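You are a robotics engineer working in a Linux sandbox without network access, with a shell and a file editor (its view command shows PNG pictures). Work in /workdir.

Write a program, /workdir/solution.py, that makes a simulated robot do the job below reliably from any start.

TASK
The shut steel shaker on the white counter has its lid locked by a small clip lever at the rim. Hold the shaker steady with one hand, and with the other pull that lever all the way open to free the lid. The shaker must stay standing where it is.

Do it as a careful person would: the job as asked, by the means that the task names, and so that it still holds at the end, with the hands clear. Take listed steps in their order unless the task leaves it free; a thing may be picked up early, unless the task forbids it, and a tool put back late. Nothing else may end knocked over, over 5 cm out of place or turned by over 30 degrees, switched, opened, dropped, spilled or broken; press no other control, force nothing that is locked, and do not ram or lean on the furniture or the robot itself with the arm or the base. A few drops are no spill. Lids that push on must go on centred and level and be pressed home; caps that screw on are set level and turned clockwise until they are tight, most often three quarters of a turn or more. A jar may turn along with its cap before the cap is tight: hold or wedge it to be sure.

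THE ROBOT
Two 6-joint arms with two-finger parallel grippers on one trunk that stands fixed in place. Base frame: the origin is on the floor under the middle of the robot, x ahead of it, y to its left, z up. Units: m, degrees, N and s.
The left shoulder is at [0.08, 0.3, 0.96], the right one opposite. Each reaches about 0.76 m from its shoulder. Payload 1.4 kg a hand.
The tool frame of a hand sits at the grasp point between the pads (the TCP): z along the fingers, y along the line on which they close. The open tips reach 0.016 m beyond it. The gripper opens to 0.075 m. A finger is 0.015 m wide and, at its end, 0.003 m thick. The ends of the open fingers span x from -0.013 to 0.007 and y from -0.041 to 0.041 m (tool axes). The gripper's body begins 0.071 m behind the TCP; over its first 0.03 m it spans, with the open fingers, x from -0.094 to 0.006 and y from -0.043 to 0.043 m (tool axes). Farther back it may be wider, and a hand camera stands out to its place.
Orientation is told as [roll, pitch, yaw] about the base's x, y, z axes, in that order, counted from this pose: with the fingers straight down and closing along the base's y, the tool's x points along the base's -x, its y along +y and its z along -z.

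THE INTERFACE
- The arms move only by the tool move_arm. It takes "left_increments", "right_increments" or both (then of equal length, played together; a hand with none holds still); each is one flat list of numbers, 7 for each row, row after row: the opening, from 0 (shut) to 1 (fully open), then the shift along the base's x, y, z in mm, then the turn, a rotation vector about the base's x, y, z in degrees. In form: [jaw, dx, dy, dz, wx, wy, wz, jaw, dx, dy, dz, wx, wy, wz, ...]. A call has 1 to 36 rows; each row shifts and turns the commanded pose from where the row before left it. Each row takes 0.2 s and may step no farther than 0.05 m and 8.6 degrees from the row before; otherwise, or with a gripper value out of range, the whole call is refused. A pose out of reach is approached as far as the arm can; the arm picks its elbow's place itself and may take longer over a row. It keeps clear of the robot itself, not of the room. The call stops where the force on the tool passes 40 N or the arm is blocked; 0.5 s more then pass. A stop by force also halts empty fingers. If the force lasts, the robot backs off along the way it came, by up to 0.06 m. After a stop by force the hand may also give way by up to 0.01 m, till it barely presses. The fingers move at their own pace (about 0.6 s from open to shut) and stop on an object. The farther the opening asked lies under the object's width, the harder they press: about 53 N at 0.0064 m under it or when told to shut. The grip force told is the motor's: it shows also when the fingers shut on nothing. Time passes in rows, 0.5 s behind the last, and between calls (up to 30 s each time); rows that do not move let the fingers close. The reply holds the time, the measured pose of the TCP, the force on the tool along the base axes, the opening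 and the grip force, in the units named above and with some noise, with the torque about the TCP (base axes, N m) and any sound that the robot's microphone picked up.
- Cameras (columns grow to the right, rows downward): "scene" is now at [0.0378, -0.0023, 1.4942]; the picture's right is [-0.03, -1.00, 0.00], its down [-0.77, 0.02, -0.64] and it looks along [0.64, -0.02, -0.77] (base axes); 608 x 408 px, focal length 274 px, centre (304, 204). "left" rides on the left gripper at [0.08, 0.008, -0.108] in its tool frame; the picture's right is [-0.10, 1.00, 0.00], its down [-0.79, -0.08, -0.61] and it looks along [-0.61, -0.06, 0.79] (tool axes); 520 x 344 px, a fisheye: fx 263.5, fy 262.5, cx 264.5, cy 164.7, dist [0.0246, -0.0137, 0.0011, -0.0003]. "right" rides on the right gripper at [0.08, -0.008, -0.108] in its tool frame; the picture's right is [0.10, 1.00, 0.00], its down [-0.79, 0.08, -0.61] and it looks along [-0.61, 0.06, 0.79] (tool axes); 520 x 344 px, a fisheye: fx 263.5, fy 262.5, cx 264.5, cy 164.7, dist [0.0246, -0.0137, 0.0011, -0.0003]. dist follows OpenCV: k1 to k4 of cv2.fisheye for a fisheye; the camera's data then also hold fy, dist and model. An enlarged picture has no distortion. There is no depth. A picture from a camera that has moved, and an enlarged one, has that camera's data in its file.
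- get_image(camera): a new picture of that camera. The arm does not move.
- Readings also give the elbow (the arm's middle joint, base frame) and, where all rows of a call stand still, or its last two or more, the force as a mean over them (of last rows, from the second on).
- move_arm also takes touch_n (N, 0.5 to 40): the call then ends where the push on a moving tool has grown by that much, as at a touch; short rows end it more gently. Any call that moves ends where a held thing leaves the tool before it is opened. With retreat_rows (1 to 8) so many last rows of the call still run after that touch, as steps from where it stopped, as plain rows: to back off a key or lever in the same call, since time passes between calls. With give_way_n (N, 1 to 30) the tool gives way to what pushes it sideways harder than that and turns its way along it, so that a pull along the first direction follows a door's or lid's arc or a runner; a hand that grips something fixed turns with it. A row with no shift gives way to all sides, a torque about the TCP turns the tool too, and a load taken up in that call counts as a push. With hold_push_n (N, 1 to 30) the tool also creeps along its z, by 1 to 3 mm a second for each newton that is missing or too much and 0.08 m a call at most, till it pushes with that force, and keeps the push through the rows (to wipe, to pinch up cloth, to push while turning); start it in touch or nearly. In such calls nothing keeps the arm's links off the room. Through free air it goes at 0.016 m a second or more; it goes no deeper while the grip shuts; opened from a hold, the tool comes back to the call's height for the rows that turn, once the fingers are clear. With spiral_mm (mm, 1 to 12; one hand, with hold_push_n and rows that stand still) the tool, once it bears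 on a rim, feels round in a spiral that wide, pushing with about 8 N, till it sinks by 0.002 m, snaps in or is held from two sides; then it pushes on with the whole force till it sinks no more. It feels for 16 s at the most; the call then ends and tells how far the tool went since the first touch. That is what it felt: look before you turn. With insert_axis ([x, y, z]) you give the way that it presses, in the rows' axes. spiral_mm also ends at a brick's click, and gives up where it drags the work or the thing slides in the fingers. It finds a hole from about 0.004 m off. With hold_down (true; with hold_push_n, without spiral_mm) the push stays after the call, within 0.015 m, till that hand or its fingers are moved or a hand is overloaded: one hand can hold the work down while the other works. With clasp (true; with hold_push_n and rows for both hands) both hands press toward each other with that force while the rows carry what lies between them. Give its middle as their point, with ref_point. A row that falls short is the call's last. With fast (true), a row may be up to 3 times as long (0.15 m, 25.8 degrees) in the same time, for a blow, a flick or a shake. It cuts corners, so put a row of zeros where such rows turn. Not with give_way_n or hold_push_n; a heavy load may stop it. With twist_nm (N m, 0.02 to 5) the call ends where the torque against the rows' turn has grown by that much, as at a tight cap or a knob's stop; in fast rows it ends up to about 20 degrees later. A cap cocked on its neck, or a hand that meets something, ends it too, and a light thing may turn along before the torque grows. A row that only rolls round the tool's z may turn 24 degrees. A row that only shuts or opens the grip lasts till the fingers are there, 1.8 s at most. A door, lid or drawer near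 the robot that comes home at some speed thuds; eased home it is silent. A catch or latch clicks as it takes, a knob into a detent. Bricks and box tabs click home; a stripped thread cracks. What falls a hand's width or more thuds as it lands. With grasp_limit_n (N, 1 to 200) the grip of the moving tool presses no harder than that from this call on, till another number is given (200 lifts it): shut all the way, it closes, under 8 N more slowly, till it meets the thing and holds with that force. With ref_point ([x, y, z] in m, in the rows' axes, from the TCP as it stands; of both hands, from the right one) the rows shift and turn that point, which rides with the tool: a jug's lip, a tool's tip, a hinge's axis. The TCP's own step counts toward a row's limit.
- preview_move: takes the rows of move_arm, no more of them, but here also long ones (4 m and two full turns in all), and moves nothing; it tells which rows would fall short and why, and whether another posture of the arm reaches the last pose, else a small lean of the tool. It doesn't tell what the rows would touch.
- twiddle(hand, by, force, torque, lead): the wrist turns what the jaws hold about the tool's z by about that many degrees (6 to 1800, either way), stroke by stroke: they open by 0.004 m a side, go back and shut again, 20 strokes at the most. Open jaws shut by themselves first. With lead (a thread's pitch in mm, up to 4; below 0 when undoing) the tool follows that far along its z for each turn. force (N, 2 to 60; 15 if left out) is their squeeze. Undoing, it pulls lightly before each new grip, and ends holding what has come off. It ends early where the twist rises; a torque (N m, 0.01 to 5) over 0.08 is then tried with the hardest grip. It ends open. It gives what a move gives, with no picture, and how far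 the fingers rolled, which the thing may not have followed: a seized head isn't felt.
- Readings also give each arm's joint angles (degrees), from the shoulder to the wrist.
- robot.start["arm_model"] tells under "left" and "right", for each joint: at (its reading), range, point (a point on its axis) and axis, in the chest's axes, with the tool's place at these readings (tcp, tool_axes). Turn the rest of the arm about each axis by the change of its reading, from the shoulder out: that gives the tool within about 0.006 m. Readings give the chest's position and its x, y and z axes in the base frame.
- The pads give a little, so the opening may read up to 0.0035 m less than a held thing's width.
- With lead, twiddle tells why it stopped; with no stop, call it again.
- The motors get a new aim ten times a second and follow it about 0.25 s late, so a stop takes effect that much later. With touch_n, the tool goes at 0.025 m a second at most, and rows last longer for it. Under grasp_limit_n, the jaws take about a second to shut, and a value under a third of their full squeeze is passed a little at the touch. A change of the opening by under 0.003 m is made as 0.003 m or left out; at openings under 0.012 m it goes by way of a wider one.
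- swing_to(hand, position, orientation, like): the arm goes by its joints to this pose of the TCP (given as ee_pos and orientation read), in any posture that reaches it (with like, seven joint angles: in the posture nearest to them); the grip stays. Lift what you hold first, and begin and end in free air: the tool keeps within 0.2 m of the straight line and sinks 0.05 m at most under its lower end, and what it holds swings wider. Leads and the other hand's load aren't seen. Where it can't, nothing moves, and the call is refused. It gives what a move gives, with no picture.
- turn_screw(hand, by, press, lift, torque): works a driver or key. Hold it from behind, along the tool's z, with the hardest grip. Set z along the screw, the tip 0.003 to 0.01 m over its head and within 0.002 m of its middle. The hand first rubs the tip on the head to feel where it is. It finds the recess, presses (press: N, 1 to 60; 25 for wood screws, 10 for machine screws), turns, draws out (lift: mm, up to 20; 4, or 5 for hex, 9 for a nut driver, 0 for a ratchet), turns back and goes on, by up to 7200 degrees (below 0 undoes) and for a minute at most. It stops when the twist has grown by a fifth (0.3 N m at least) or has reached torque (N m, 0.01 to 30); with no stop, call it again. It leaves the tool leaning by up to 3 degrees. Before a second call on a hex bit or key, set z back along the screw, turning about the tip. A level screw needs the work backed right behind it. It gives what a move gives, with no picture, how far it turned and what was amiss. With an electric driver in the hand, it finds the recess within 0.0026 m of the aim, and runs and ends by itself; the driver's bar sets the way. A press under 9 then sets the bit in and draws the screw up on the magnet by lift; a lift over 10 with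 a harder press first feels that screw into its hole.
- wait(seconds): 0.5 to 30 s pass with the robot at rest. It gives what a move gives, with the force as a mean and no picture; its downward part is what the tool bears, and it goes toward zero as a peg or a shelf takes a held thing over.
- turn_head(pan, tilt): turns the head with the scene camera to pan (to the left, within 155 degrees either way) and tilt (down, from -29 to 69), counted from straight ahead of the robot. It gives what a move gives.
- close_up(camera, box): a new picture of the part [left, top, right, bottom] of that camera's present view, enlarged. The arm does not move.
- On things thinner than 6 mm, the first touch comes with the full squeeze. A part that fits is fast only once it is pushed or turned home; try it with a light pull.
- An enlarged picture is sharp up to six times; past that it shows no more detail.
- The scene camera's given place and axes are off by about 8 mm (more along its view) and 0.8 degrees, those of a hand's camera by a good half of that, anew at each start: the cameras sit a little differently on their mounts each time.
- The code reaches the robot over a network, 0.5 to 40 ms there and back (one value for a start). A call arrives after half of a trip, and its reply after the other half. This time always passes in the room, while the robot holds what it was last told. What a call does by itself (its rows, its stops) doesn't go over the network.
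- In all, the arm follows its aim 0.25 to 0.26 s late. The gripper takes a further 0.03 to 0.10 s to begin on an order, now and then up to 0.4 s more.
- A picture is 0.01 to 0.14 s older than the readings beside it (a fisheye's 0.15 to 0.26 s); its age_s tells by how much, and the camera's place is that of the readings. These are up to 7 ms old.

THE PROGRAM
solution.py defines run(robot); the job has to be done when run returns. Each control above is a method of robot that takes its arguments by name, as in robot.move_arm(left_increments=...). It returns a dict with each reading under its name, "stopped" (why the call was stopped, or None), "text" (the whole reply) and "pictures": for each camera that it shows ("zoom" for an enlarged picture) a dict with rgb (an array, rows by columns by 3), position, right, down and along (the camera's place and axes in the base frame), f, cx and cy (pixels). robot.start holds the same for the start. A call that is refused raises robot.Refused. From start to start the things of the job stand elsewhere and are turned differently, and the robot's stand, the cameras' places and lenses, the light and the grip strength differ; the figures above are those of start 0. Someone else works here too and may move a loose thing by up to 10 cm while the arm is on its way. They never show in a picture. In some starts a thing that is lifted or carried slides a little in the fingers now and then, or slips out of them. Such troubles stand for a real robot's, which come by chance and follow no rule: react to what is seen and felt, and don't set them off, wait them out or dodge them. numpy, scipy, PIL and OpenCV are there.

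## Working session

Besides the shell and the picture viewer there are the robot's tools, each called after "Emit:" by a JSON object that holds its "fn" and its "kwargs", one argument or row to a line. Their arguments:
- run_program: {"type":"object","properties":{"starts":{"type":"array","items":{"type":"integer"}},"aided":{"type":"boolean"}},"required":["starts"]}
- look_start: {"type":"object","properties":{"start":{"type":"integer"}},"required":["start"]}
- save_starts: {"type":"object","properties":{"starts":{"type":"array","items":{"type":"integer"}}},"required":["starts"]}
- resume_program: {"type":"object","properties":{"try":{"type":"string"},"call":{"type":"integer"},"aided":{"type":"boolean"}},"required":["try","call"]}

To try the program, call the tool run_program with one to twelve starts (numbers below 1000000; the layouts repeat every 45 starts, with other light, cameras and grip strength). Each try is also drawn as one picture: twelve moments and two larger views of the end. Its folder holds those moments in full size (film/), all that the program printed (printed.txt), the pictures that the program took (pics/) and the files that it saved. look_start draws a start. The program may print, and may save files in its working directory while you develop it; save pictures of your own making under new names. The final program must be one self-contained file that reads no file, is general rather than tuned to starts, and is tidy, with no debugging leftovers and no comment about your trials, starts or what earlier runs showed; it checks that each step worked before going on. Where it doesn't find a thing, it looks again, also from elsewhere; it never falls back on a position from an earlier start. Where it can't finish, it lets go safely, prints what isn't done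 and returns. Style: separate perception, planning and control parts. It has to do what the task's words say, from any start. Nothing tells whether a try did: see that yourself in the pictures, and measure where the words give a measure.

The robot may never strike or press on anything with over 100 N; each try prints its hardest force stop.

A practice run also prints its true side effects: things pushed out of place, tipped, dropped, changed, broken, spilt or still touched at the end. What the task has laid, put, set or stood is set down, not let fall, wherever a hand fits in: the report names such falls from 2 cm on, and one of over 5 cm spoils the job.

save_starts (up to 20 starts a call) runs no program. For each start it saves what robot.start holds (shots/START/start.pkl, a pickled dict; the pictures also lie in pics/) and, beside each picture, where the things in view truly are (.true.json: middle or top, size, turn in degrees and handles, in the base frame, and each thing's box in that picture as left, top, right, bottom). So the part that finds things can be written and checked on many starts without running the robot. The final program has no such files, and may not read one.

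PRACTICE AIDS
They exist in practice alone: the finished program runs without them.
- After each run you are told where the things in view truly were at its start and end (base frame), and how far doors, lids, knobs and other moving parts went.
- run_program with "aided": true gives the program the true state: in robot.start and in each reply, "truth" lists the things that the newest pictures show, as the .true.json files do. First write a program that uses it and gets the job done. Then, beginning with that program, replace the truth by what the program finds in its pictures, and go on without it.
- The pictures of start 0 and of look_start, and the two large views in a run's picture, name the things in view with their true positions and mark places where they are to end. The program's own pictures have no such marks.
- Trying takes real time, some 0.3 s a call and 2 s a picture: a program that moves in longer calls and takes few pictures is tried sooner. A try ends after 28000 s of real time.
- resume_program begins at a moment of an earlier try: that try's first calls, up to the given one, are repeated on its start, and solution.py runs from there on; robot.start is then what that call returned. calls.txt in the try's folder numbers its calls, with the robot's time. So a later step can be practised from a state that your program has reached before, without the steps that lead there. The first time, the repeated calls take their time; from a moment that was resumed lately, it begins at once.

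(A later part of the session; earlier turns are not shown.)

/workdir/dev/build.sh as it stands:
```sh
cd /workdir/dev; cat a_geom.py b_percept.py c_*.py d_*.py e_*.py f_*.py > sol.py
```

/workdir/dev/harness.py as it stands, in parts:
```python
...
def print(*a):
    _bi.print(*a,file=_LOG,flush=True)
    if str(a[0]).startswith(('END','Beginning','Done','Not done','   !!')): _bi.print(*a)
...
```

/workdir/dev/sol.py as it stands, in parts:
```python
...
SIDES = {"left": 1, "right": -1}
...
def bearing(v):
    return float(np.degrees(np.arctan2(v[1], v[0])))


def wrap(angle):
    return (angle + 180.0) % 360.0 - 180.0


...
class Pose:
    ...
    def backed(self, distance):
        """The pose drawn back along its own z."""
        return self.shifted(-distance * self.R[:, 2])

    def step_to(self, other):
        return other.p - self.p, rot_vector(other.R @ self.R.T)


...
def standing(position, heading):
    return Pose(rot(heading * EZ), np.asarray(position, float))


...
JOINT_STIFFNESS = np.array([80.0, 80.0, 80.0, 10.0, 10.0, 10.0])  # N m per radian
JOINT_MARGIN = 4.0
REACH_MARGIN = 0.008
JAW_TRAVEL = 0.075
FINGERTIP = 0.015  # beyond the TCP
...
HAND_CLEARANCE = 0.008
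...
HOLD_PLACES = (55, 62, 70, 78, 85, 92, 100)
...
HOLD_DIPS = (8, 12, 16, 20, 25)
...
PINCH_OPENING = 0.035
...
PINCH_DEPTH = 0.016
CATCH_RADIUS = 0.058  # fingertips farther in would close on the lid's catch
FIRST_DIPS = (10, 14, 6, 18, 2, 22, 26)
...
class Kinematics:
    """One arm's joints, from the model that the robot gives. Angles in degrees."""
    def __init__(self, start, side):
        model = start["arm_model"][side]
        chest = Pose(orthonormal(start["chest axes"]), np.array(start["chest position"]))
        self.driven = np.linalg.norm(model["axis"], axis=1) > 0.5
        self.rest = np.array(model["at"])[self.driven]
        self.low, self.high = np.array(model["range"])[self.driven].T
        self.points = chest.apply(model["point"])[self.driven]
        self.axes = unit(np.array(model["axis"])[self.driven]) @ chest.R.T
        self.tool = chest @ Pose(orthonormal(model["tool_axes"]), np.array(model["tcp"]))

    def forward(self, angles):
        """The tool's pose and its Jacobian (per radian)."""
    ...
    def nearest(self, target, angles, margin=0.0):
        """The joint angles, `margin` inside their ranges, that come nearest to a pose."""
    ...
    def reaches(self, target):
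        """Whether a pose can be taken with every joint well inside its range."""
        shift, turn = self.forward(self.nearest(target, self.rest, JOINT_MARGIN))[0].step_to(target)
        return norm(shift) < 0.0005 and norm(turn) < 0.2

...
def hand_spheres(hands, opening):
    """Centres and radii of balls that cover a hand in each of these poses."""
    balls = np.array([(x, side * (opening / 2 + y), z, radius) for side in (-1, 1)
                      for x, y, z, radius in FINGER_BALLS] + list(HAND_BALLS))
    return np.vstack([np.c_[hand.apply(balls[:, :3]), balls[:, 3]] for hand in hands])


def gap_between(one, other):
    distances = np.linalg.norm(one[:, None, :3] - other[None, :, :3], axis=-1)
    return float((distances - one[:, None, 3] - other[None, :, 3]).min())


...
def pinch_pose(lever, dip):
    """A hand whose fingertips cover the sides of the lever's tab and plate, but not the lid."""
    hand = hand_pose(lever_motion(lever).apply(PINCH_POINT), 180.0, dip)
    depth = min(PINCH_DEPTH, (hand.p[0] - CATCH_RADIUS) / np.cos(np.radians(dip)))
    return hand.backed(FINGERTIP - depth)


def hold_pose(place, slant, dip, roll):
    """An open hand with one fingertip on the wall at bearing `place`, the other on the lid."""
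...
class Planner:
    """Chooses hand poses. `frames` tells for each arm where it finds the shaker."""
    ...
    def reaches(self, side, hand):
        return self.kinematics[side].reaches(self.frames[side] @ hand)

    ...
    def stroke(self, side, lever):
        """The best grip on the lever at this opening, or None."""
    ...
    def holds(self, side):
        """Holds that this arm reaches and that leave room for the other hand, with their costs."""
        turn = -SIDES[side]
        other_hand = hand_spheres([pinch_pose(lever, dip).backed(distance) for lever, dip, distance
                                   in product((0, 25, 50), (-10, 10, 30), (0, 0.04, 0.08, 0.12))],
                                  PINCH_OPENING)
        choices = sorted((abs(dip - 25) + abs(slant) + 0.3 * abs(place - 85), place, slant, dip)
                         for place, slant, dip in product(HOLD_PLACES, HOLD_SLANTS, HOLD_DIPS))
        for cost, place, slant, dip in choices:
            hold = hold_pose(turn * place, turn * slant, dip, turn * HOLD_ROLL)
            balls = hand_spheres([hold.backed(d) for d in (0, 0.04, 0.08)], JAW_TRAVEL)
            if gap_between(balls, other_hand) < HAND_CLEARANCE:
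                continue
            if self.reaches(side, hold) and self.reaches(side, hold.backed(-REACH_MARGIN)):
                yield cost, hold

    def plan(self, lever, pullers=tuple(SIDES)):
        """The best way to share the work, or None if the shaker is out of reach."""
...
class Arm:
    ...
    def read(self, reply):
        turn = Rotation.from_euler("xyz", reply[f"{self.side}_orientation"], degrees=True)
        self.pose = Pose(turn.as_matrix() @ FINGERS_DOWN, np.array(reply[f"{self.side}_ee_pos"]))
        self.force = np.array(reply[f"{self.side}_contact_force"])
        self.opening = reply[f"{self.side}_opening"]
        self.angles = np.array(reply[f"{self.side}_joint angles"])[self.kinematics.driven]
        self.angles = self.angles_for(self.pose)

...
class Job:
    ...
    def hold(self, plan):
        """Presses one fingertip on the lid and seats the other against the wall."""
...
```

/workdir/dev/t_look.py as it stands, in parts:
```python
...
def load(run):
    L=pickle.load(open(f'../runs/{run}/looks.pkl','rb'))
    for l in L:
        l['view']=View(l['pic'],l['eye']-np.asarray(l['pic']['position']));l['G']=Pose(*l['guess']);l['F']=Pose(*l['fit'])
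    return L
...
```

Emit:
{"fn": "resume_program", "kwargs": {
  "try": "022_start35",
  "call": 66
}}

```text
start 35: the program ran to its end; ended at 106 s after 0 calls; force stops 0; side effects: shaker hand lid is still touched; shaker hand clip is still touched; picture: runs/036_start35/film.png
truly, at the start (base frame, m): front steel shaker middle [0.499, -0.293, 0.982], turned -124.0 degrees; front steel shaker clip middle [0.437, -0.294, 1.05], turned to 0.0 degrees (shut 0.0, open 50.0); front steel shaker lid middle [0.494, -0.29, 1.058], turned to -0.0 degrees (shut 0.0, open 105.0)
truly, at the end (base frame, m): front steel shaker middle [0.506, -0.296, 0.982], turned -127.0 degrees; front steel shaker clip middle [0.426, -0.294, 1.039], turned to 50.0 degrees (shut 0.0, open 50.0); front steel shaker lid middle [0.501, -0.292, 1.058], turned to -0.0 degrees (shut 0.0, open 105.0)
truly, parts that move: front steel shaker clip turns from 0 (shut) to 50 (open) degrees: 0 at the start, 0 to 50 on the way, 50 at the end; front steel shaker lid turns from 0 (shut) to 105 (open) degrees: -0 at the start, -0 to -0 on the way, -0 at the end
```

Emit:
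{"fn": "resume_program", "kwargs": {
  "try": "022_start18",
  "call": 64
}}

```text
start 18: the program ran to its end; ended at 98 s after 0 calls; force stops 0; side effects: shaker hand lid is still touched; shaker hand clip is still touched; picture: runs/037_start18/film.png
truly, at the start (base frame, m): front steel shaker middle [0.558, -0.133, 0.982], turned -57.0 degrees; front steel shaker clip middle [0.535, -0.19, 1.05], turned to 0.0 degrees (shut 0.0, open 50.0); front steel shaker lid middle [0.553, -0.136, 1.058], turned to -0.0 degrees (shut 0.0, open 105.0)
truly, at the end (base frame, m): front steel shaker middle [0.562, -0.133, 0.982], turned -54.0 degrees; front steel shaker clip middle [0.538, -0.209, 1.039], turned to 50.0 degrees (shut 0.0, open 50.0); front steel shaker lid middle [0.558, -0.137, 1.058], turned to -0.0 degrees (shut 0.0, open 105.0)
truly, parts that move: front steel shaker clip turns from 0 (shut) to 50 (open) degrees: 0 at the start, 0 to 50 on the way, 50 at the end; front steel shaker lid turns from 0 (shut) to 105 (open) degrees: -0 at the start, -0 to -0 on the way, -0 at the end
```

```bash
cd /workdir/dev; python - <<'E'
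import pickle
L=pickle.load(open('../runs/022_start10/looks.pkl','rb'))
for t in L[12]['truth']: print(t)
E
cat x_hold.py | head -60; echo -----; cat x_hold2.py | head -70; ls ../runs | head -60 | tr '\n' ' '
```

```text
{'name': 'front steel shaker', 'centre': [0.405, 0.146, 0.982], 'size': [0.105, 0.117, 0.164], 'yaw': 174.0, 'tilt': 0, 'foot_top_z': [0.9, 1.064]}
{'name': 'front steel shaker clip', 'centre': [0.371, 0.207, 1.047], 'handles': [[0.364, 0.218, 1.06]], 'moves': 'turns', 'axis': [-0.85, -0.53, 0.0], 'pivot': [0.377, 0.198, 1.025], 'now': 20.2, 'shut_open': [0.0, 50.0]}
{'name': 'front steel shaker lid', 'centre': [0.406, 0.152, 1.058], 'handles': [[0.413, 0.214, 1.059]], 'moves': 'turns', 'axis': [0.99, -0.11, 0.0], 'pivot': [0.4, 0.095, 1.058], 'now': -0.0, 'shut_open': [0.0, 105.0]}
def experiment(robot):
    job=Job(robot);job.get_ready();shaker,_=job.survey();plan=job.approach(shaker);job.hold(plan)
    r=robot.wait(seconds=1);print(r['text'])
-----
def experiment(robot):
    job=Job(robot);job.get_ready();shaker,_=job.survey();plan=job.approach(shaker)
    arm = job.holder = job.arms[plan.holder]
    hover = plan.hold.shifted(0.005 * EZ)
    job.place(arm, hover.backed(0.05), COARSE, TRAVEL)
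    job.place(arm, hover.backed(NEAR), COARSE)
    job.place(arm, hover.backed(0.003), (0.002, 0.002, 0.001))
    job.body.press_down(arm, job.frames[arm.side] @ plan.hold.backed(0.0015), 0.008)
    job.look(arm)
    for lim in (4,6,9):
        job.body.set_jaws(arm,0.0,lim)
        for _ in range(3):
            r=robot.wait(seconds=6);arm.read(r);print('  lim',lim,r[arm.side+'_opening'],r[arm.side+'_grasp_force'],r[arm.side+'_mean force'],_tr())
        job.look(arm)
        if arm.opening<0.045: break
002_start1 005_start0 005_start10 006_start0 007_start11 007_start13 007_start15 007_start17 007_start2 007_start23 007_start24 007_start35 007_start37 007_start4 007_start6 007_start9 008_start0 009_start0 010_start0 011_start0 012_start0 013_start0 014_start0 015_start0 015_start9 016_start37 017_start0 018_start0 018_start18 018_start3 018_start37 019_start18 019_start3 019_start37 020_start0 020_start18 020_start3 020_start37 021_start0 021_start18 021_start37 022_start10 022_start17 022_start18 022_start26 022_start35 022_start44 023_start26 024_start26 025_start17 026_start17 027_start10 028_start10 029_start35 030_start44 031_start18 032_start10 033_start10 034_start10 035_start35 
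```

View /workdir/runs/022_start10/film.png

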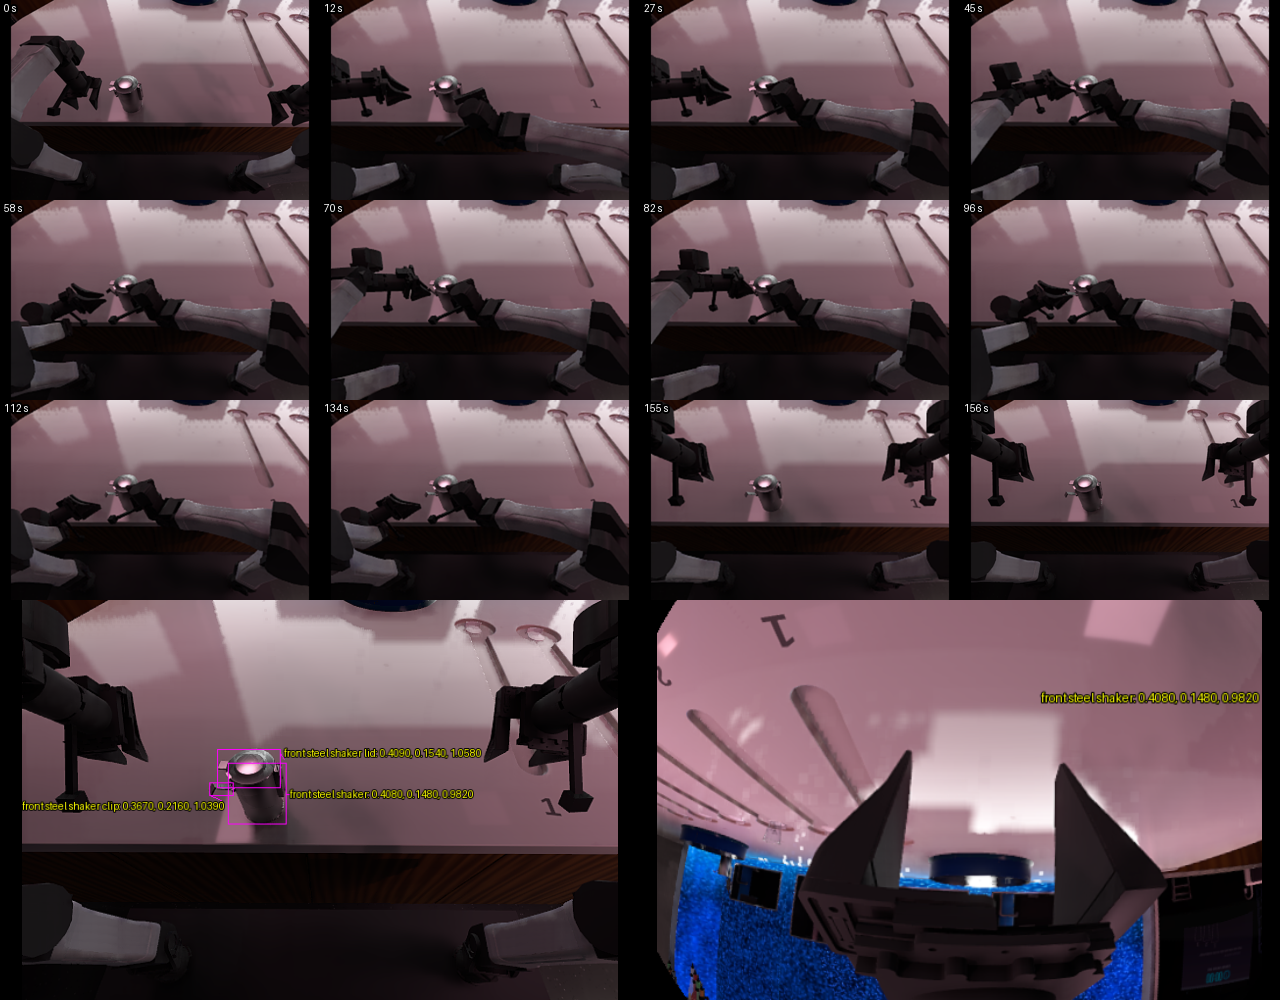

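```bash
cd /workdir/runs; for d in 01[0-6]_*; do echo == $d; grep -E "lim|jaws" $d/printed.txt | cut -c1-170 | head -14; done
```

```text
== 010_start0
== 011_start0
== 012_start0
== 013_start0
== 014_start0
== 015_start0
== 015_start9
== 016_start37
```

```bash
cd /workdir/runs; for d in 00[89]_* 01[0-7]_*; do echo == $d $(wc -l < $d/printed.txt) $(tail -1 $d/calls.txt); done; grep -l "lim " */printed.txt */log.txt; for d in 014_start0 015_start0 ; do tail -25 $d/printed.txt | cut -c1-200; done
```

```text
== 008_start0 18 29 29.3 s close_up
== 009_start0 57 68 59.2 s close_up
== 010_start0 56 53 64.8 s close_up
== 011_start0 87 51 67.9 s close_up
== 012_start0 45 52 47.6 s close_up
== 013_start0 48 53 48.9 s close_up
== 014_start0 65 170 223.2 s move_arm
== 015_start0 41 183 187.1 s move_arm
== 015_start9 41 175 180.0 s move_arm
== 016_start37 16 24 26.1 s preview_move
== 017_start0 35 65 103.2 s close_up
021_start0/printed.txt
021_start18/printed.txt
021_start37/printed.txt
=== placement 25 0.055 0.141 tip at [ 55.3  -4.8 135.1]
   grip (0.0155, 15.2) lever 0.6 M [-0.01 -0.15  0.03] F [-8.3  0.1  1.5] ([0.56, -0.088, 0.982], -167.0, 0)
   grip (0.0155, 21.0) lever 0.6 M [-0.04 -0.23  0.02] F [-3.5  0.1  2.5] ([0.557, -0.086, 0.982], -168.0, 0)
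   grip (0.0155, 31.1) lever 1.0 M [-0.07 -0.2   0.04] F [-3.2  0.   3.2] ([0.557, -0.086, 0.982], -168.0, 0)
   grip (0.0155, 32.0) lever 0.9 M [-0.02 -0.29 -0.04] F [-3.1 -0.5  2.4] ([0.557, -0.086, 0.982], -168.0, 0)
   grip (0.0152, 52.6) lever 6.0 M [-0.06 -0.27  0.01] F [-2.3  0.1  2.8] ([0.557, -0.086, 0.982], -168.0, 0)
   back 0.0 ([0.557, -0.087, 0.982], -168.0, 0)
look l 0.287 moved [-0.1  4.  -0.7] [ 0.3  0.3 -0.6] hand in shaker [ 90.4   4.5 167.1]
look l 0.263 moved [0.7 1.7 0.2] [-0.2 -0.3  0.1] hand in shaker [ 71.7   1.8 160.5]
=== placement 10 0.057 0.16 tip at [ 56.9   1.8 157.9]
   grip (0.0158, 16.1) lever 1.1 M [-0.05 -0.23  0.01] F [-3.4  0.4  2.7] ([0.556, -0.087, 0.982], -168.0, 0)
   grip (0.0158, 20.9) lever 3.7 M [ 0.02 -0.23 -0.01] F [-1.7  0.1  2.7] ([0.557, -0.087, 0.982], -168.0, 0)
   back 0.0 ([0.557, -0.087, 0.982], -168.0, 0)
look l 0.293 moved [ 0.9 -0.8 -0.4] [ 0.1  0.1 -0.1] hand in shaker [ 91.   -0.5 163.9]
look l 0.267 moved [-1.7 -1.2 -0.1] [-0.1 -0.2 -0.2] hand in shaker [ 69.9  -2.  154.7]
=== placement 10 0.056 0.153 tip at [ 55.2  -2.1 152.2]
Traceback (most recent call last):
  File "solution.py", line 24, in run
    print('   grip',o,'lever',a,'M',(SP.R.T@b.r[P+'_moment']).round(2),'F',(SP.R.T@b.r[P+'_mean force']).round(1),body(b))
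                                                                                   ~~~^^^^^^^^^^^^^^^^^
KeyError: 'left_mean force'
   [18.38  5.34  4.96  1.73  1.93  0.98  1.35  1.39]
   [15.74  4.43  2.07  0.5 ]
   [18.44  3.61  1.33  1.28  1.33  1.39  0.91  0.4 ]
   [24.39  3.4   1.25  2.57  2.27  1.31  1.18  1.08]
{1: array([-0.14,  0.09, -0.46,  1.61, -0.12,  0.21]), -1: array([-0.05, -0.85, -1.03,  0.77, -0.44, -0.1 ])}
margin 0 hold 1
   [24.38  3.27  1.47  3.36  0.5 ]
   [23.51  5.3   1.5   1.33  1.14  0.43]
   [19.85  1.54  2.26  1.34  3.04  0.44]
   [14.37  4.14  1.88  0.9   0.95  0.96  1.63  0.53]
   [17.68  2.11  1.69  0.46]
   [21.86  1.42  0.97  0.67]
   [22.56  2.94  1.39  1.17  0.3 ]
   [24.81  2.22  0.99  0.96  3.03  0.66]
{1: array([-0.2 , -0.01, -0.52,  1.32, -0.28,  0.05]), -1: array([-0.32, -0.94, -1.04,  1.13, -0.3 , -0.15])}
margin 0.4 hold 1
   [25.69  6.82  0.83  2.46  0.69]
   [23.87  5.08  1.39  1.91  1.64  1.77  3.07  1.12]
   [20.19  5.61  1.73  4.78  1.21  0.54]
   [18.57  0.95  1.32  1.56  0.75]
   [17.84  4.67  0.37]
   [15.09  3.02  1.01  3.89  1.22  1.04  2.18  1.88]
   [17.19  2.98  0.9   1.6   1.58  1.42  1.64  1.65]
   [20.79  5.    0.85  0.83  0.67]
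{1: array([-0.19, -0.19, -0.45,  1.49, -0.32,  0.08]), -1: array([-0.24, -0.83, -0.88,  0.73, -0.41, -0.14])}
```

```bash
cd /workdir/runs; for d in 021_*; do echo == $d; tail -18 $d/printed.txt | cut -c1-220; done; ls 022_start10/pics | head -40 | tr '\n' ' '
```

```text
== 021_start0
END clock 101.6 max tilt 0  T:d=[14 17  0] yaw+0 tilt0 lev=0.0
Traceback (most recent call last):
  File "solution.py", line 1169, in run
    try: (experiment if 'experiment' in globals() else _run)(_Proxy(robot))
         ~~~~~~~~~~~~~~~~~~~~~~~~~~~~~~~~~~~~~~~~~~~~~~~~~~~^^^^^^^^^^^^^^^
  File "solution.py", line 1197, in experiment
    job.look(arm)
    ~~~~~~~~^^^^^
  File "solution.py", line 1140, in new
    n=_ST['n'];r=old(self,*a,**k);after(self,r,_ST['n']-n,*a,**k);return r
                 ~~~^^^^^^^^^^^^^
  File "solution.py", line 948, in look
    raise Setback(f"the {arm.side} hand does not see the shaker where it was")
<run_path>.Setback: the right hand does not see the shaker where it was
== 021_start18
  File "solution.py", line 1169, in run
    try: (experiment if 'experiment' in globals() else _run)(_Proxy(robot))
         ~~~~~~~~~~~~~~~~~~~~~~~~~~~~~~~~~~~~~~~~~~~~~~~~~~~^^^^^^^^^^^^^^^
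  File "solution.py", line 1194, in experiment
    job.body.set_jaws(arm,0.0,lim)
    ~~~~~~~~~~~~~~~~~^^^^^^^^^^^^^
  File "solution.py", line 1140, in new
    n=_ST['n'];r=old(self,*a,**k);after(self,r,_ST['n']-n,*a,**k);return r
                 ~~~^^^^^^^^^^^^^
  File "solution.py", line 868, in set_jaws
    self.play({arm: [arm.command]}, rest=3, grasp_limit_n=squeeze)
    ~~~~~~~~~^^^^^^^^^^^^^^^^^^^^^^^^^^^^^^^^^^^^^^^^^^^^^^^^^^^^^
  File "solution.py", line 1179, in _newplay
    try: _play(self,paths,rest,**o)
         ~~~~~^^^^^^^^^^^^^^^^^^^^^
  File "solution.py", line 837, in play
    raise Setback(reply["stopped"])
<run_path>.Setback: stopped in row 4 (left hand): the arm was blocked (hand on something outside); the commanded pose is now the measured one
== 021_start37
 15 look l  0.31 moved [-2.8 -3.8  2.8] [-0.2  0.1  0.2]  | wallgap 48.1 lidgap 21.0 r_u 84 dip 12 F [ 3.2 -0.1 -1.4] | T:d=[0 0 0] yaw+0 tilt0 lev=0.0
 17 look l  0.31 moved [1.3 1.4 0.1] [-0.2 -0.2 -0. ]  | wallgap 18.6 lidgap 16.1 r_u 54 dip 12 F [-7.7  3.1 -1.1] | T:d=[0 0 0] yaw+0 tilt0 lev=0.0
 20 look l  0.31 moved [-0.5 -0.3 -0. ] [-0.1 -0.1  0. ]  | wallgap 2.6 lidgap 5.4 r_u 38 dip 12 F [-9.7  5.  -0.3] | T:d=[0 0 0] yaw+0 tilt0 lev=0.0
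       l rows 9+2 off [ -5.5   1.8 -65.8] |66| turn 9.5 dq [ 0.2  2.8  1.6  5.4  1.  -1. ] q [22.3 63.3 39.4  1.7 66.4 89.7] F [0.4 0.1 5.4]
 22 look l  0.29 moved [-1.3  0.9 -2.3] [-0.2 -0.1  0. ]  | wallgap 1.6 lidgap -0.9 r_u 36 dip 12 F [0.4 0.1 5.4] | T:d=[ 1 -1  0] yaw+0 tilt0 lev=0.0
       l rows 1+3 off [ -5.5   2.2 -67. ] |67| turn 9.7 dq [ 0.2  2.8  1.7  5.6  0.9 -1.1] q [22.4 63.3 39.3  1.5 66.5 89.8] F [0.6 1.  5.1]
 23 jaws l (0.0, 4) -> 0.0717 F [0.6 1.  5.1] T:d=[ 2 -1  0] yaw+0 tilt0 lev=0.0
  lim 4 0.0716 2.9 [-0.72, 1.05, 5.14]  T:d=[ 2 -1  0] yaw+0 tilt0 lev=0.0
  lim 4 0.0716 2.9 [-0.77, 0.99, 5.15]  T:d=[ 2 -2  0] yaw+0 tilt0 lev=0.0
  lim 4 0.0716 3.0 [-0.56, 1.07, 5.15]  T:d=[ 2 -2  0] yaw+0 tilt0 lev=0.0
 27 look l  0.30 moved [-0.6  0.6 -0.3] [-0.1 -0.1  0. ]  | tip [ 26.  -36.5 131.8] dip 12 yaw -54.9 roll -78.1 o 0.0716 | T:d=[ 2 -2  0] yaw+0 tilt0 lev=0.0
       l rows 1+3 off [ -6.3   3.1 -72.1] |72| turn 11.2 dq [ 0.2  2.8  1.3  7.4  1.1 -1.5] q [22.4 63.2 39.6 -0.4 66.3 90.2] F [-8.7  4.9  3.8]
 28 jaws l (0.0, 6) -> 0.0563 F [-8.7  4.9  3.8] T:d=[ 4 -4  0] yaw+0 tilt0 lev=0.0
  lim 6 0.0207 4.1 [-0.26, 0.8, 5.66]  T:d=[ 7 -7  0] yaw+0 tilt0 lev=0.0
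  lim 6 0.0207 3.7 [-0.4, 0.74, 5.76]  T:d=[ 7 -7  0] yaw+0 tilt0 lev=0.0
  lim 6 0.0173 4.0 [0.14, 0.43, 5.93]  T:d=[ 7 -7  0] yaw+0 tilt0 lev=0.0
 32 look l  0.28 moved [-2.4  7.  -1. ] [ 0.1  0.2 -0.2]  | tip [ 29.6 -41.  154.4] dip 8 yaw -55.2 roll -81.6 o 0.0173 | T:d=[ 7 -7  0] yaw+0 tilt0 lev=0.0
END clock 85.9 max tilt 0  T:d=[ 7 -7  0] yaw+0 tilt0 lev=0.0
000_left.json 000_left.png 000_right.json 000_right.png 000_scene.json 000_scene.png 003_zoom.json 003_zoom.png 004_zoom.json 004_zoom.png 005_scene.json 005_scene.png 006_zoom.json 006_zoom.png 009_zoom.json 009_zoom.png 010_zoom.json 010_zoom.png 013_zoom.json 013_zoom.png 015_zoom.json 015_zoom.png 018_zoom.json 018_zoom.png 020_zoom.json 020_zoom.png 024_zoom.json 024_zoom.png 026_zoom.json 026_zoom.png 029_zoom.json 029_zoom.png 031_zoom.json 031_zoom.png 036_zoom.json 036_zoom.png 040_zoom.json 040_zoom.png 045_zoom.json 045_zoom.png 
```

```bash
cd /workdir/dev; cp d_plan.py d_plan.bak; cp f_job.py f_job.bak; cp e_control.py e_control.bak; mv d_plan.bak e_control.bak f_job.bak /tmp/; python - <<'E'
import re
def sub(path, old, new):
    s=open(path).read(); assert s.count(old)==1,(path,old,s.count(old)); open(path,'w').write(s.replace(old,new))
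P='d_plan.py'
sub(P,"""JOINT_MARGIN = 4.0
REACH_MARGIN = 0.008
""","""JOINT_MARGINS = np.array([4.0, 4.0, 12.0, 4.0, 4.0, 4.0])
ELBOW, LEAST_BEND = 2, 22.0  # an elbow that is stretched farther may flip over and lock
""")
sub(P,"""        self.low, self.high = np.array(model["range"])[self.driven].T
""","""        self.low, self.high = np.array(model["range"], float)[self.driven].T
        self.low[ELBOW] = max(self.low[ELBOW], LEAST_BEND)
""")
sub(P,"""        shift, turn = self.forward(self.nearest(target, self.rest, JOINT_MARGIN))[0].step_to(target)
""","""        angles = self.nearest(target, self.rest, JOINT_MARGINS)
        shift, turn = self.forward(angles)[0].step_to(target)
""")
sub(P,"""            if gap_between(balls, other_hand) < HAND_CLEARANCE:
                continue
            if self.reaches(side, hold) and self.reaches(side, hold.backed(-REACH_MARGIN)):
                yield cost, hold
""","""            if gap_between(balls, other_hand) > HAND_CLEARANCE and self.reaches(side, hold):
                yield cost, hold
""")
sub(P,"CATCH_RADIUS = 0.058 ","CATCH_RADIUS = 0.0595 ")
E
sh build.sh; cat > t_reach.py <<'E'
import pickle,time,sys
from sol import *
np.set_printoptions(precision=0,suppress=True,linewidth=200)
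L=pickle.load(open('layouts.pkl','rb'))
def desc(h): 
    z=h.R[:,2];return f"{wrap(bearing(z)+180):.0f}/{-np.degrees(np.arcsin(z[2])):.0f}"
for n in map(int,sys.argv[1:]):
  C,th=L[n]
  for off in ((0,0,0),(.015,0,.015),(.025,0,.025),(-.02,0,.02),(0,.02,0),(0,-.02,0)):
    d=pickle.load(open(f'../shots/{n}/start.pkl','rb'));K={s:Kinematics(d,s) for s in SIDES}
    S=standing(C+off,th);pl=Planner(K,dict.fromkeys(SIDES,S));p=pl.plan(0)
    if not p: print(n,off,'NONE',[bool(pl.stroke(s,0)) for s in SIDES]);continue
    a=0;st=[]
    while len(st)<6:
        s=pl.stroke(p.puller,a)
        if not s: st.append(None);break
        q=K[p.puller].nearest(S@s.pinch,K[p.puller].rest)
        st.append(f'{desc(s.pinch)[2:]}+{s.swing:.0f} e{q[2]:.0f} w{q[3]:.0f}');a=min(50,a+s.swing)
        if s.to_stop: break
    print(n,off,'P',p.puller[0],'hold',desc(p.hold),'e',K[p.holder].nearest(S@p.hold,K[p.holder].rest)[2].round(),st)
E
python t_reach.py 17 37 42 13 7 4 26 8 10 35
```

```text
17 (0, 0, 0) P l hold 78/25 e 38.0 ['10+20 e50 w3', '15+24 e42 w14', '20+12 e38 w22']
17 (0.015, 0, 0.015) P l hold 78/20 e 38.0 ['6+20 e44 w0', '10+24 e38 w9', '15+12 e35 w17']
17 (0.025, 0, 0.025) P l hold 70/20 e 35.0 ['2+20 e41 w-4', '5+20 e38 w1', '10+16 e35 w10']
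17 (-0.02, 0, 0.02) P l hold 85/25 e 35.0 ['10+20 e56 w2', '15+24 e49 w13', '20+12 e46 w21']
17 (0, 0.02, 0) P l hold 70/25 e 41.0 ['10+20 e52 w2', '15+24 e45 w13', '20+12 e42 w21']
17 (0, -0.02, 0) P l hold 78/25 e 42.0 ['10+20 e46 w4', '15+24 e37 w15', '20+12 e34 w24']
37 (0, 0, 0) P r hold -55/16 e 34.0 ['10+20 e92 w-16', '30+36 e63 w24']
37 (0.015, 0, 0.015) P r hold -55/8 e 40.0 ['10+20 e85 w-11', '30+36 e51 w31']
37 (0.025, 0, 0.025) NONE [False, True]
37 (-0.02, 0, 0.02) P r hold -55/16 e 45.0 ['10+20 e94 w-13', '30+36 e65 w26']
37 (0, 0.02, 0) P r hold -55/16 e 42.0 ['10+20 e89 w-15', '30+36 e60 w26']
37 (0, -0.02, 0) P r hold -55/12 e 39.0 ['10+20 e94 w-16', '30+36 e66 w23']
42 (0, 0, 0) P l hold 62/25 e 44.0 ['10+20 e80 w-12', '30+36 e43 w32']
42 (0.015, 0, 0.015) P l hold 55/25 e 37.0 ['10+20 e71 w-7', '25+32 e43 w26', '20+6 e67 w7']
42 (0.025, 0, 0.025) P l hold 55/20 e 43.0 ['10+20 e65 w-3', '20+28 e48 w18', '20+8 e59 w12']
42 (-0.02, 0, 0.02) P l hold 70/25 e 36.0 ['10+20 e82 w-10', '30+36 e47 w33']
42 (0, 0.02, 0) P l hold 62/25 e 38.0 ['10+20 e82 w-13', '30+36 e48 w30']
42 (0, -0.02, 0) P l hold 62/25 e 48.0 ['10+20 e77 w-11', '30+36 e36 w35']
13 (0, 0, 0) P r hold -85/25 e 48.0 ['10+20 e63 w3', '20+28 e44 w30', '20+8 e53 w25']
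13 (0.015, 0, 0.015) P r hold -78/25 e 35.0 ['10+20 e51 w10', '15+24 e42 w23', '20+12 e35 w35']
13 (0.025, 0, 0.025) P r hold -85/20 e 39.0 ['10+20 e40 w16', '10+24 e45 w13', '15+12 e39 w25']
13 (-0.02, 0, 0.02) P r hold -85/25 e 54.0 ['10+20 e68 w4', '25+32 e34 w45', '20+6 e59 w25']
13 (0, 0.02, 0) P r hold -85/25 e 54.0 ['10+20 e63 w2', '20+28 e44 w28', '20+8 e54 w23']
13 (0, -0.02, 0) P r hold -85/25 e 41.0 ['10+20 e63 w4', '20+28 e44 w32', '20+8 e53 w27']
7 (0, 0, 0) P r hold -55/25 e 43.0 ['10+20 e110 w-20', '30+36 e87 w17']
7 (0.015, 0, 0.015) P r hold -55/20 e 44.0 ['10+20 e104 w-16', '30+36 e79 w21']
7 (0.025, 0, 0.025) P r hold -55/16 e 45.0 ['10+20 e100 w-13', '30+36 e73 w25']
7 (-0.02, 0, 0.02) P r hold -62/25 e 37.0 ['10+20 e111 w-16', '30+36 e87 w20']
7 (0, 0.02, 0) P r hold -62/25 e 36.0 ['10+20 e108 w-20', '30+36 e85 w18']
7 (0, -0.02, 0) P r hold -55/25 e 33.0 ['10+20 e111 w-20', '30+36 e89 w16']
4 (0, 0, 0) P r hold -85/25 e 35.0 ['10+20 e106 w-19', '30+36 e82 w18']
4 (0.015, 0, 0.015) P r hold -78/25 e 41.0 ['10+20 e100 w-15', '30+36 e74 w23']
4 (0.025, 0, 0.025) P r hold -70/25 e 50.0 ['10+20 e96 w-13', '30+36 e68 w26']
4 (-0.02, 0, 0.02) P r hold -85/25 e 45.0 ['10+20 e107 w-15', '30+36 e83 w21']
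4 (0, 0.02, 0) P r hold -85/25 e 38.0 ['10+20 e104 w-19', '30+36 e79 w19']
4 (0, -0.02, 0) P r hold -78/25 e 53.0 ['10+20 e109 w-20', '30+36 e85 w17']
26 (0, 0, 0) P r hold -85/25 e 103.0 ['10+20 e52 w11', '15+24 e42 w26', '20+12 e34 w39']
26 (0.015, 0, 0.015) P r hold -85/25 e 97.0 ['10+20 e35 w21', '10+24 e39 w18', '10+12 e47 w14']
26 (0.025, 0, 0.025) P r hold -85/25 e 92.0 ['6+20 e35 w12', '5+20 e42 w5', '10+16 e33 w22']
26 (-0.02, 0, 0.02) P r hold -85/25 e 105.0 ['10+20 e57 w11', '15+24 e49 w25', '20+12 e42 w37']
26 (0, 0.02, 0) P r hold -85/25 e 105.0 ['10+20 e49 w11', '15+24 e38 w26', '15+12 e47 w22']
26 (0, -0.02, 0) P r hold -85/25 e 101.0 ['10+20 e54 w12', '15+24 e45 w27', '20+12 e37 w40']
8 (0, 0, 0) P l hold 85/25 e 85.0 ['10+20 e57 w0', '20+28 e35 w26', '20+8 e49 w19']
8 (0.015, 0, 0.015) P l hold 85/25 e 77.0 ['10+20 e43 w8', '10+24 e47 w6', '15+12 e45 w14']
8 (0.025, 0, 0.025) P l hold 85/25 e 72.0 ['6+20 e42 w3', '10+24 e35 w12', '10+12 e47 w6']
8 (-0.02, 0, 0.02) P l hold 85/25 e 88.0 ['10+20 e62 w1', '20+28 e43 w25', '20+8 e54 w19']
8 (0, 0.02, 0) P l hold 85/25 e 84.0 ['10+20 e60 w-1', '20+28 e41 w24', '20+8 e52 w18']
8 (0, -0.02, 0) P l hold 85/25 e 86.0 ['10+20 e52 w2', '15+24 e45 w13', '20+12 e42 w21']
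10 (0, 0, 0) P l hold 85/25 e 110.0 ['14+20 e129 w20', '35+36 e111 w50']
10 (0.015, 0, 0.015) P l hold 85/25 e 106.0 ['14+20 e124 w21', '30+36 e109 w47']
10 (0.025, 0, 0.025) P l hold 85/25 e 103.0 ['14+20 e120 w22', '30+36 e105 w48']
10 (-0.02, 0, 0.02) P l hold 85/25 e 108.0 ['14+20 e127 w28', '35+36 e108 w56']
10 (0, 0.02, 0) P l hold 85/25 e 105.0 ['18+20 e121 w36', '35+36 e109 w55']
10 (0, -0.02, 0) P l hold 85/25 e 114.0 ['14+20 e131 w13', '30+36 e117 w40']
35 (0, 0, 0) P r hold -70/25 e 40.0 ['14+20 e139 w-5', '35+36 e118 w26']
35 (0.015, 0, 0.015) P r hold -62/25 e 38.0 ['10+20 e138 w-10', '30+36 e118 w21']
35 (0.025, 0, 0.025) P r hold -55/25 e 35.0 ['10+20 e135 w-9', '30+36 e114 w22']
35 (-0.02, 0, 0.02) P r hold -70/25 e 44.0 ['14+20 e137 w3', '35+36 e116 w32']
35 (0, 0.02, 0) P r hold -70/25 e 50.0 ['14+20 e139 w-5', '35+36 e118 w26']
35 (0, -0.02, 0) P r hold -62/25 e 40.0 ['14+20 e139 w-5', '35+36 e118 w26']
```

```bash
cd /workdir/dev; sed -i 's/^HOLD_PLACES = .*/HOLD_PLACES = (42, 48, 55, 62, 70, 78, 85, 92, 100)/; s/^HOLD_DIPS = .*/HOLD_DIPS = (4, 8, 12, 16, 20, 25)/' d_plan.py; sh build.sh; time python t_reach.py 37 7 42; python - <<'E'
from sol import *
other=hand_spheres([pinch_pose(lever, dip).backed(distance) for lever, dip, distance in product((0, 25, 50), (-10, 10, 30), (0, 0.04, 0.08, 0.12))],PINCH_OPENING)
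for place in HOLD_PLACES[:5]:
  for slant in (-20,-10,0,10,20):
    print(place,slant,[round(1e3*gap_between(hand_spheres([hold_pose(place,slant,dip,90).backed(d) for d in (0,.04,.08)],JAW_TRAVEL),other)) for dip in HOLD_DIPS])
E
```

```text
37 (0, 0, 0) P r hold -55/16 e 34.0 ['10+20 e92 w-16', '30+36 e63 w24']
37 (0.015, 0, 0.015) P r hold -55/8 e 40.0 ['10+20 e85 w-11', '30+36 e51 w31']
37 (0.025, 0, 0.025) P r hold -48/8 e 43.0 ['10+20 e79 w-8', '30+36 e41 w37']
37 (-0.02, 0, 0.02) P r hold -55/16 e 45.0 ['10+20 e94 w-13', '30+36 e65 w26']
37 (0, 0.02, 0) P r hold -55/16 e 42.0 ['10+20 e89 w-15', '30+36 e60 w26']
37 (0, -0.02, 0) P r hold -55/12 e 39.0 ['10+20 e94 w-16', '30+36 e66 w23']
7 (0, 0, 0) P r hold -55/25 e 43.0 ['10+20 e110 w-20', '30+36 e87 w17']
7 (0.015, 0, 0.015) P r hold -55/20 e 44.0 ['10+20 e104 w-16', '30+36 e79 w21']
7 (0.025, 0, 0.025) P r hold -55/16 e 45.0 ['10+20 e100 w-13', '30+36 e73 w25']
7 (-0.02, 0, 0.02) P r hold -62/25 e 37.0 ['10+20 e111 w-16', '30+36 e87 w20']
7 (0, 0.02, 0) P r hold -62/25 e 36.0 ['10+20 e108 w-20', '30+36 e85 w18']
7 (0, -0.02, 0) P r hold -55/25 e 33.0 ['10+20 e111 w-20', '30+36 e89 w16']
42 (0, 0, 0) P l hold 62/25 e 44.0 ['10+20 e80 w-12', '30+36 e43 w32']
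42 (0.015, 0, 0.015) P l hold 55/25 e 37.0 ['10+20 e71 w-7', '25+32 e43 w26', '20+6 e67 w7']
42 (0.025, 0, 0.025) P l hold 55/20 e 43.0 ['10+20 e65 w-3', '20+28 e48 w18', '20+8 e59 w12']
42 (-0.02, 0, 0.02) P l hold 70/25 e 36.0 ['10+20 e82 w-10', '30+36 e47 w33']
42 (0, 0.02, 0) P l hold 62/25 e 38.0 ['10+20 e82 w-13', '30+36 e48 w30']
42 (0, -0.02, 0) P l hold 62/25 e 48.0 ['10+20 e77 w-11', '30+36 e36 w35']
42 -20 [-32, -31, -34, -36, -37, -41]
42 -10 [-27, -29, -32, -31, -32, -32]
42 0 [-5, -9, -11, -14, -17, -22]
42 10 [15, 15, 12, 8, 4, -1]
42 20 [16, 16, 18, 20, 22, 19]
48 -20 [-33, -34, -33, -36, -33, -33]
48 -10 [-12, -15, -17, -21, -23, -28]
48 0 [12, 8, 7, 2, -1, -6]
48 10 [21, 21, 23, 25, 20, 14]
48 20 [21, 21, 22, 23, 25, 27]
55 -20 [-17, -20, -20, -26, -26, -30]
55 -10 [8, 4, 2, -2, -5, -10]
55 0 [27, 27, 26, 22, 18, 11]
55 10 [27, 27, 28, 29, 31, 32]
55 20 [28, 27, 26, 27, 28, 30]
62 -20 [3, 0, -2, -6, -9, -14]
62 -10 [28, 26, 22, 18, 14, 8]
62 0 [33, 33, 34, 36, 37, 30]
62 10 [34, 33, 33, 33, 34, 36]
62 20 [34, 32, 31, 31, 31, 32]
70 -20 [27, 24, 20, 17, 12, 7]
70 -10 [40, 40, 41, 40, 36, 29]
70 0 [41, 40, 40, 41, 42, 43]
70 10 [41, 40, 39, 38, 39, 39]
70 20 [42, 39, 37, 36, 35, 35]
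real	0m8.445s
user	0m7.616s
sys	0m0.301s
```

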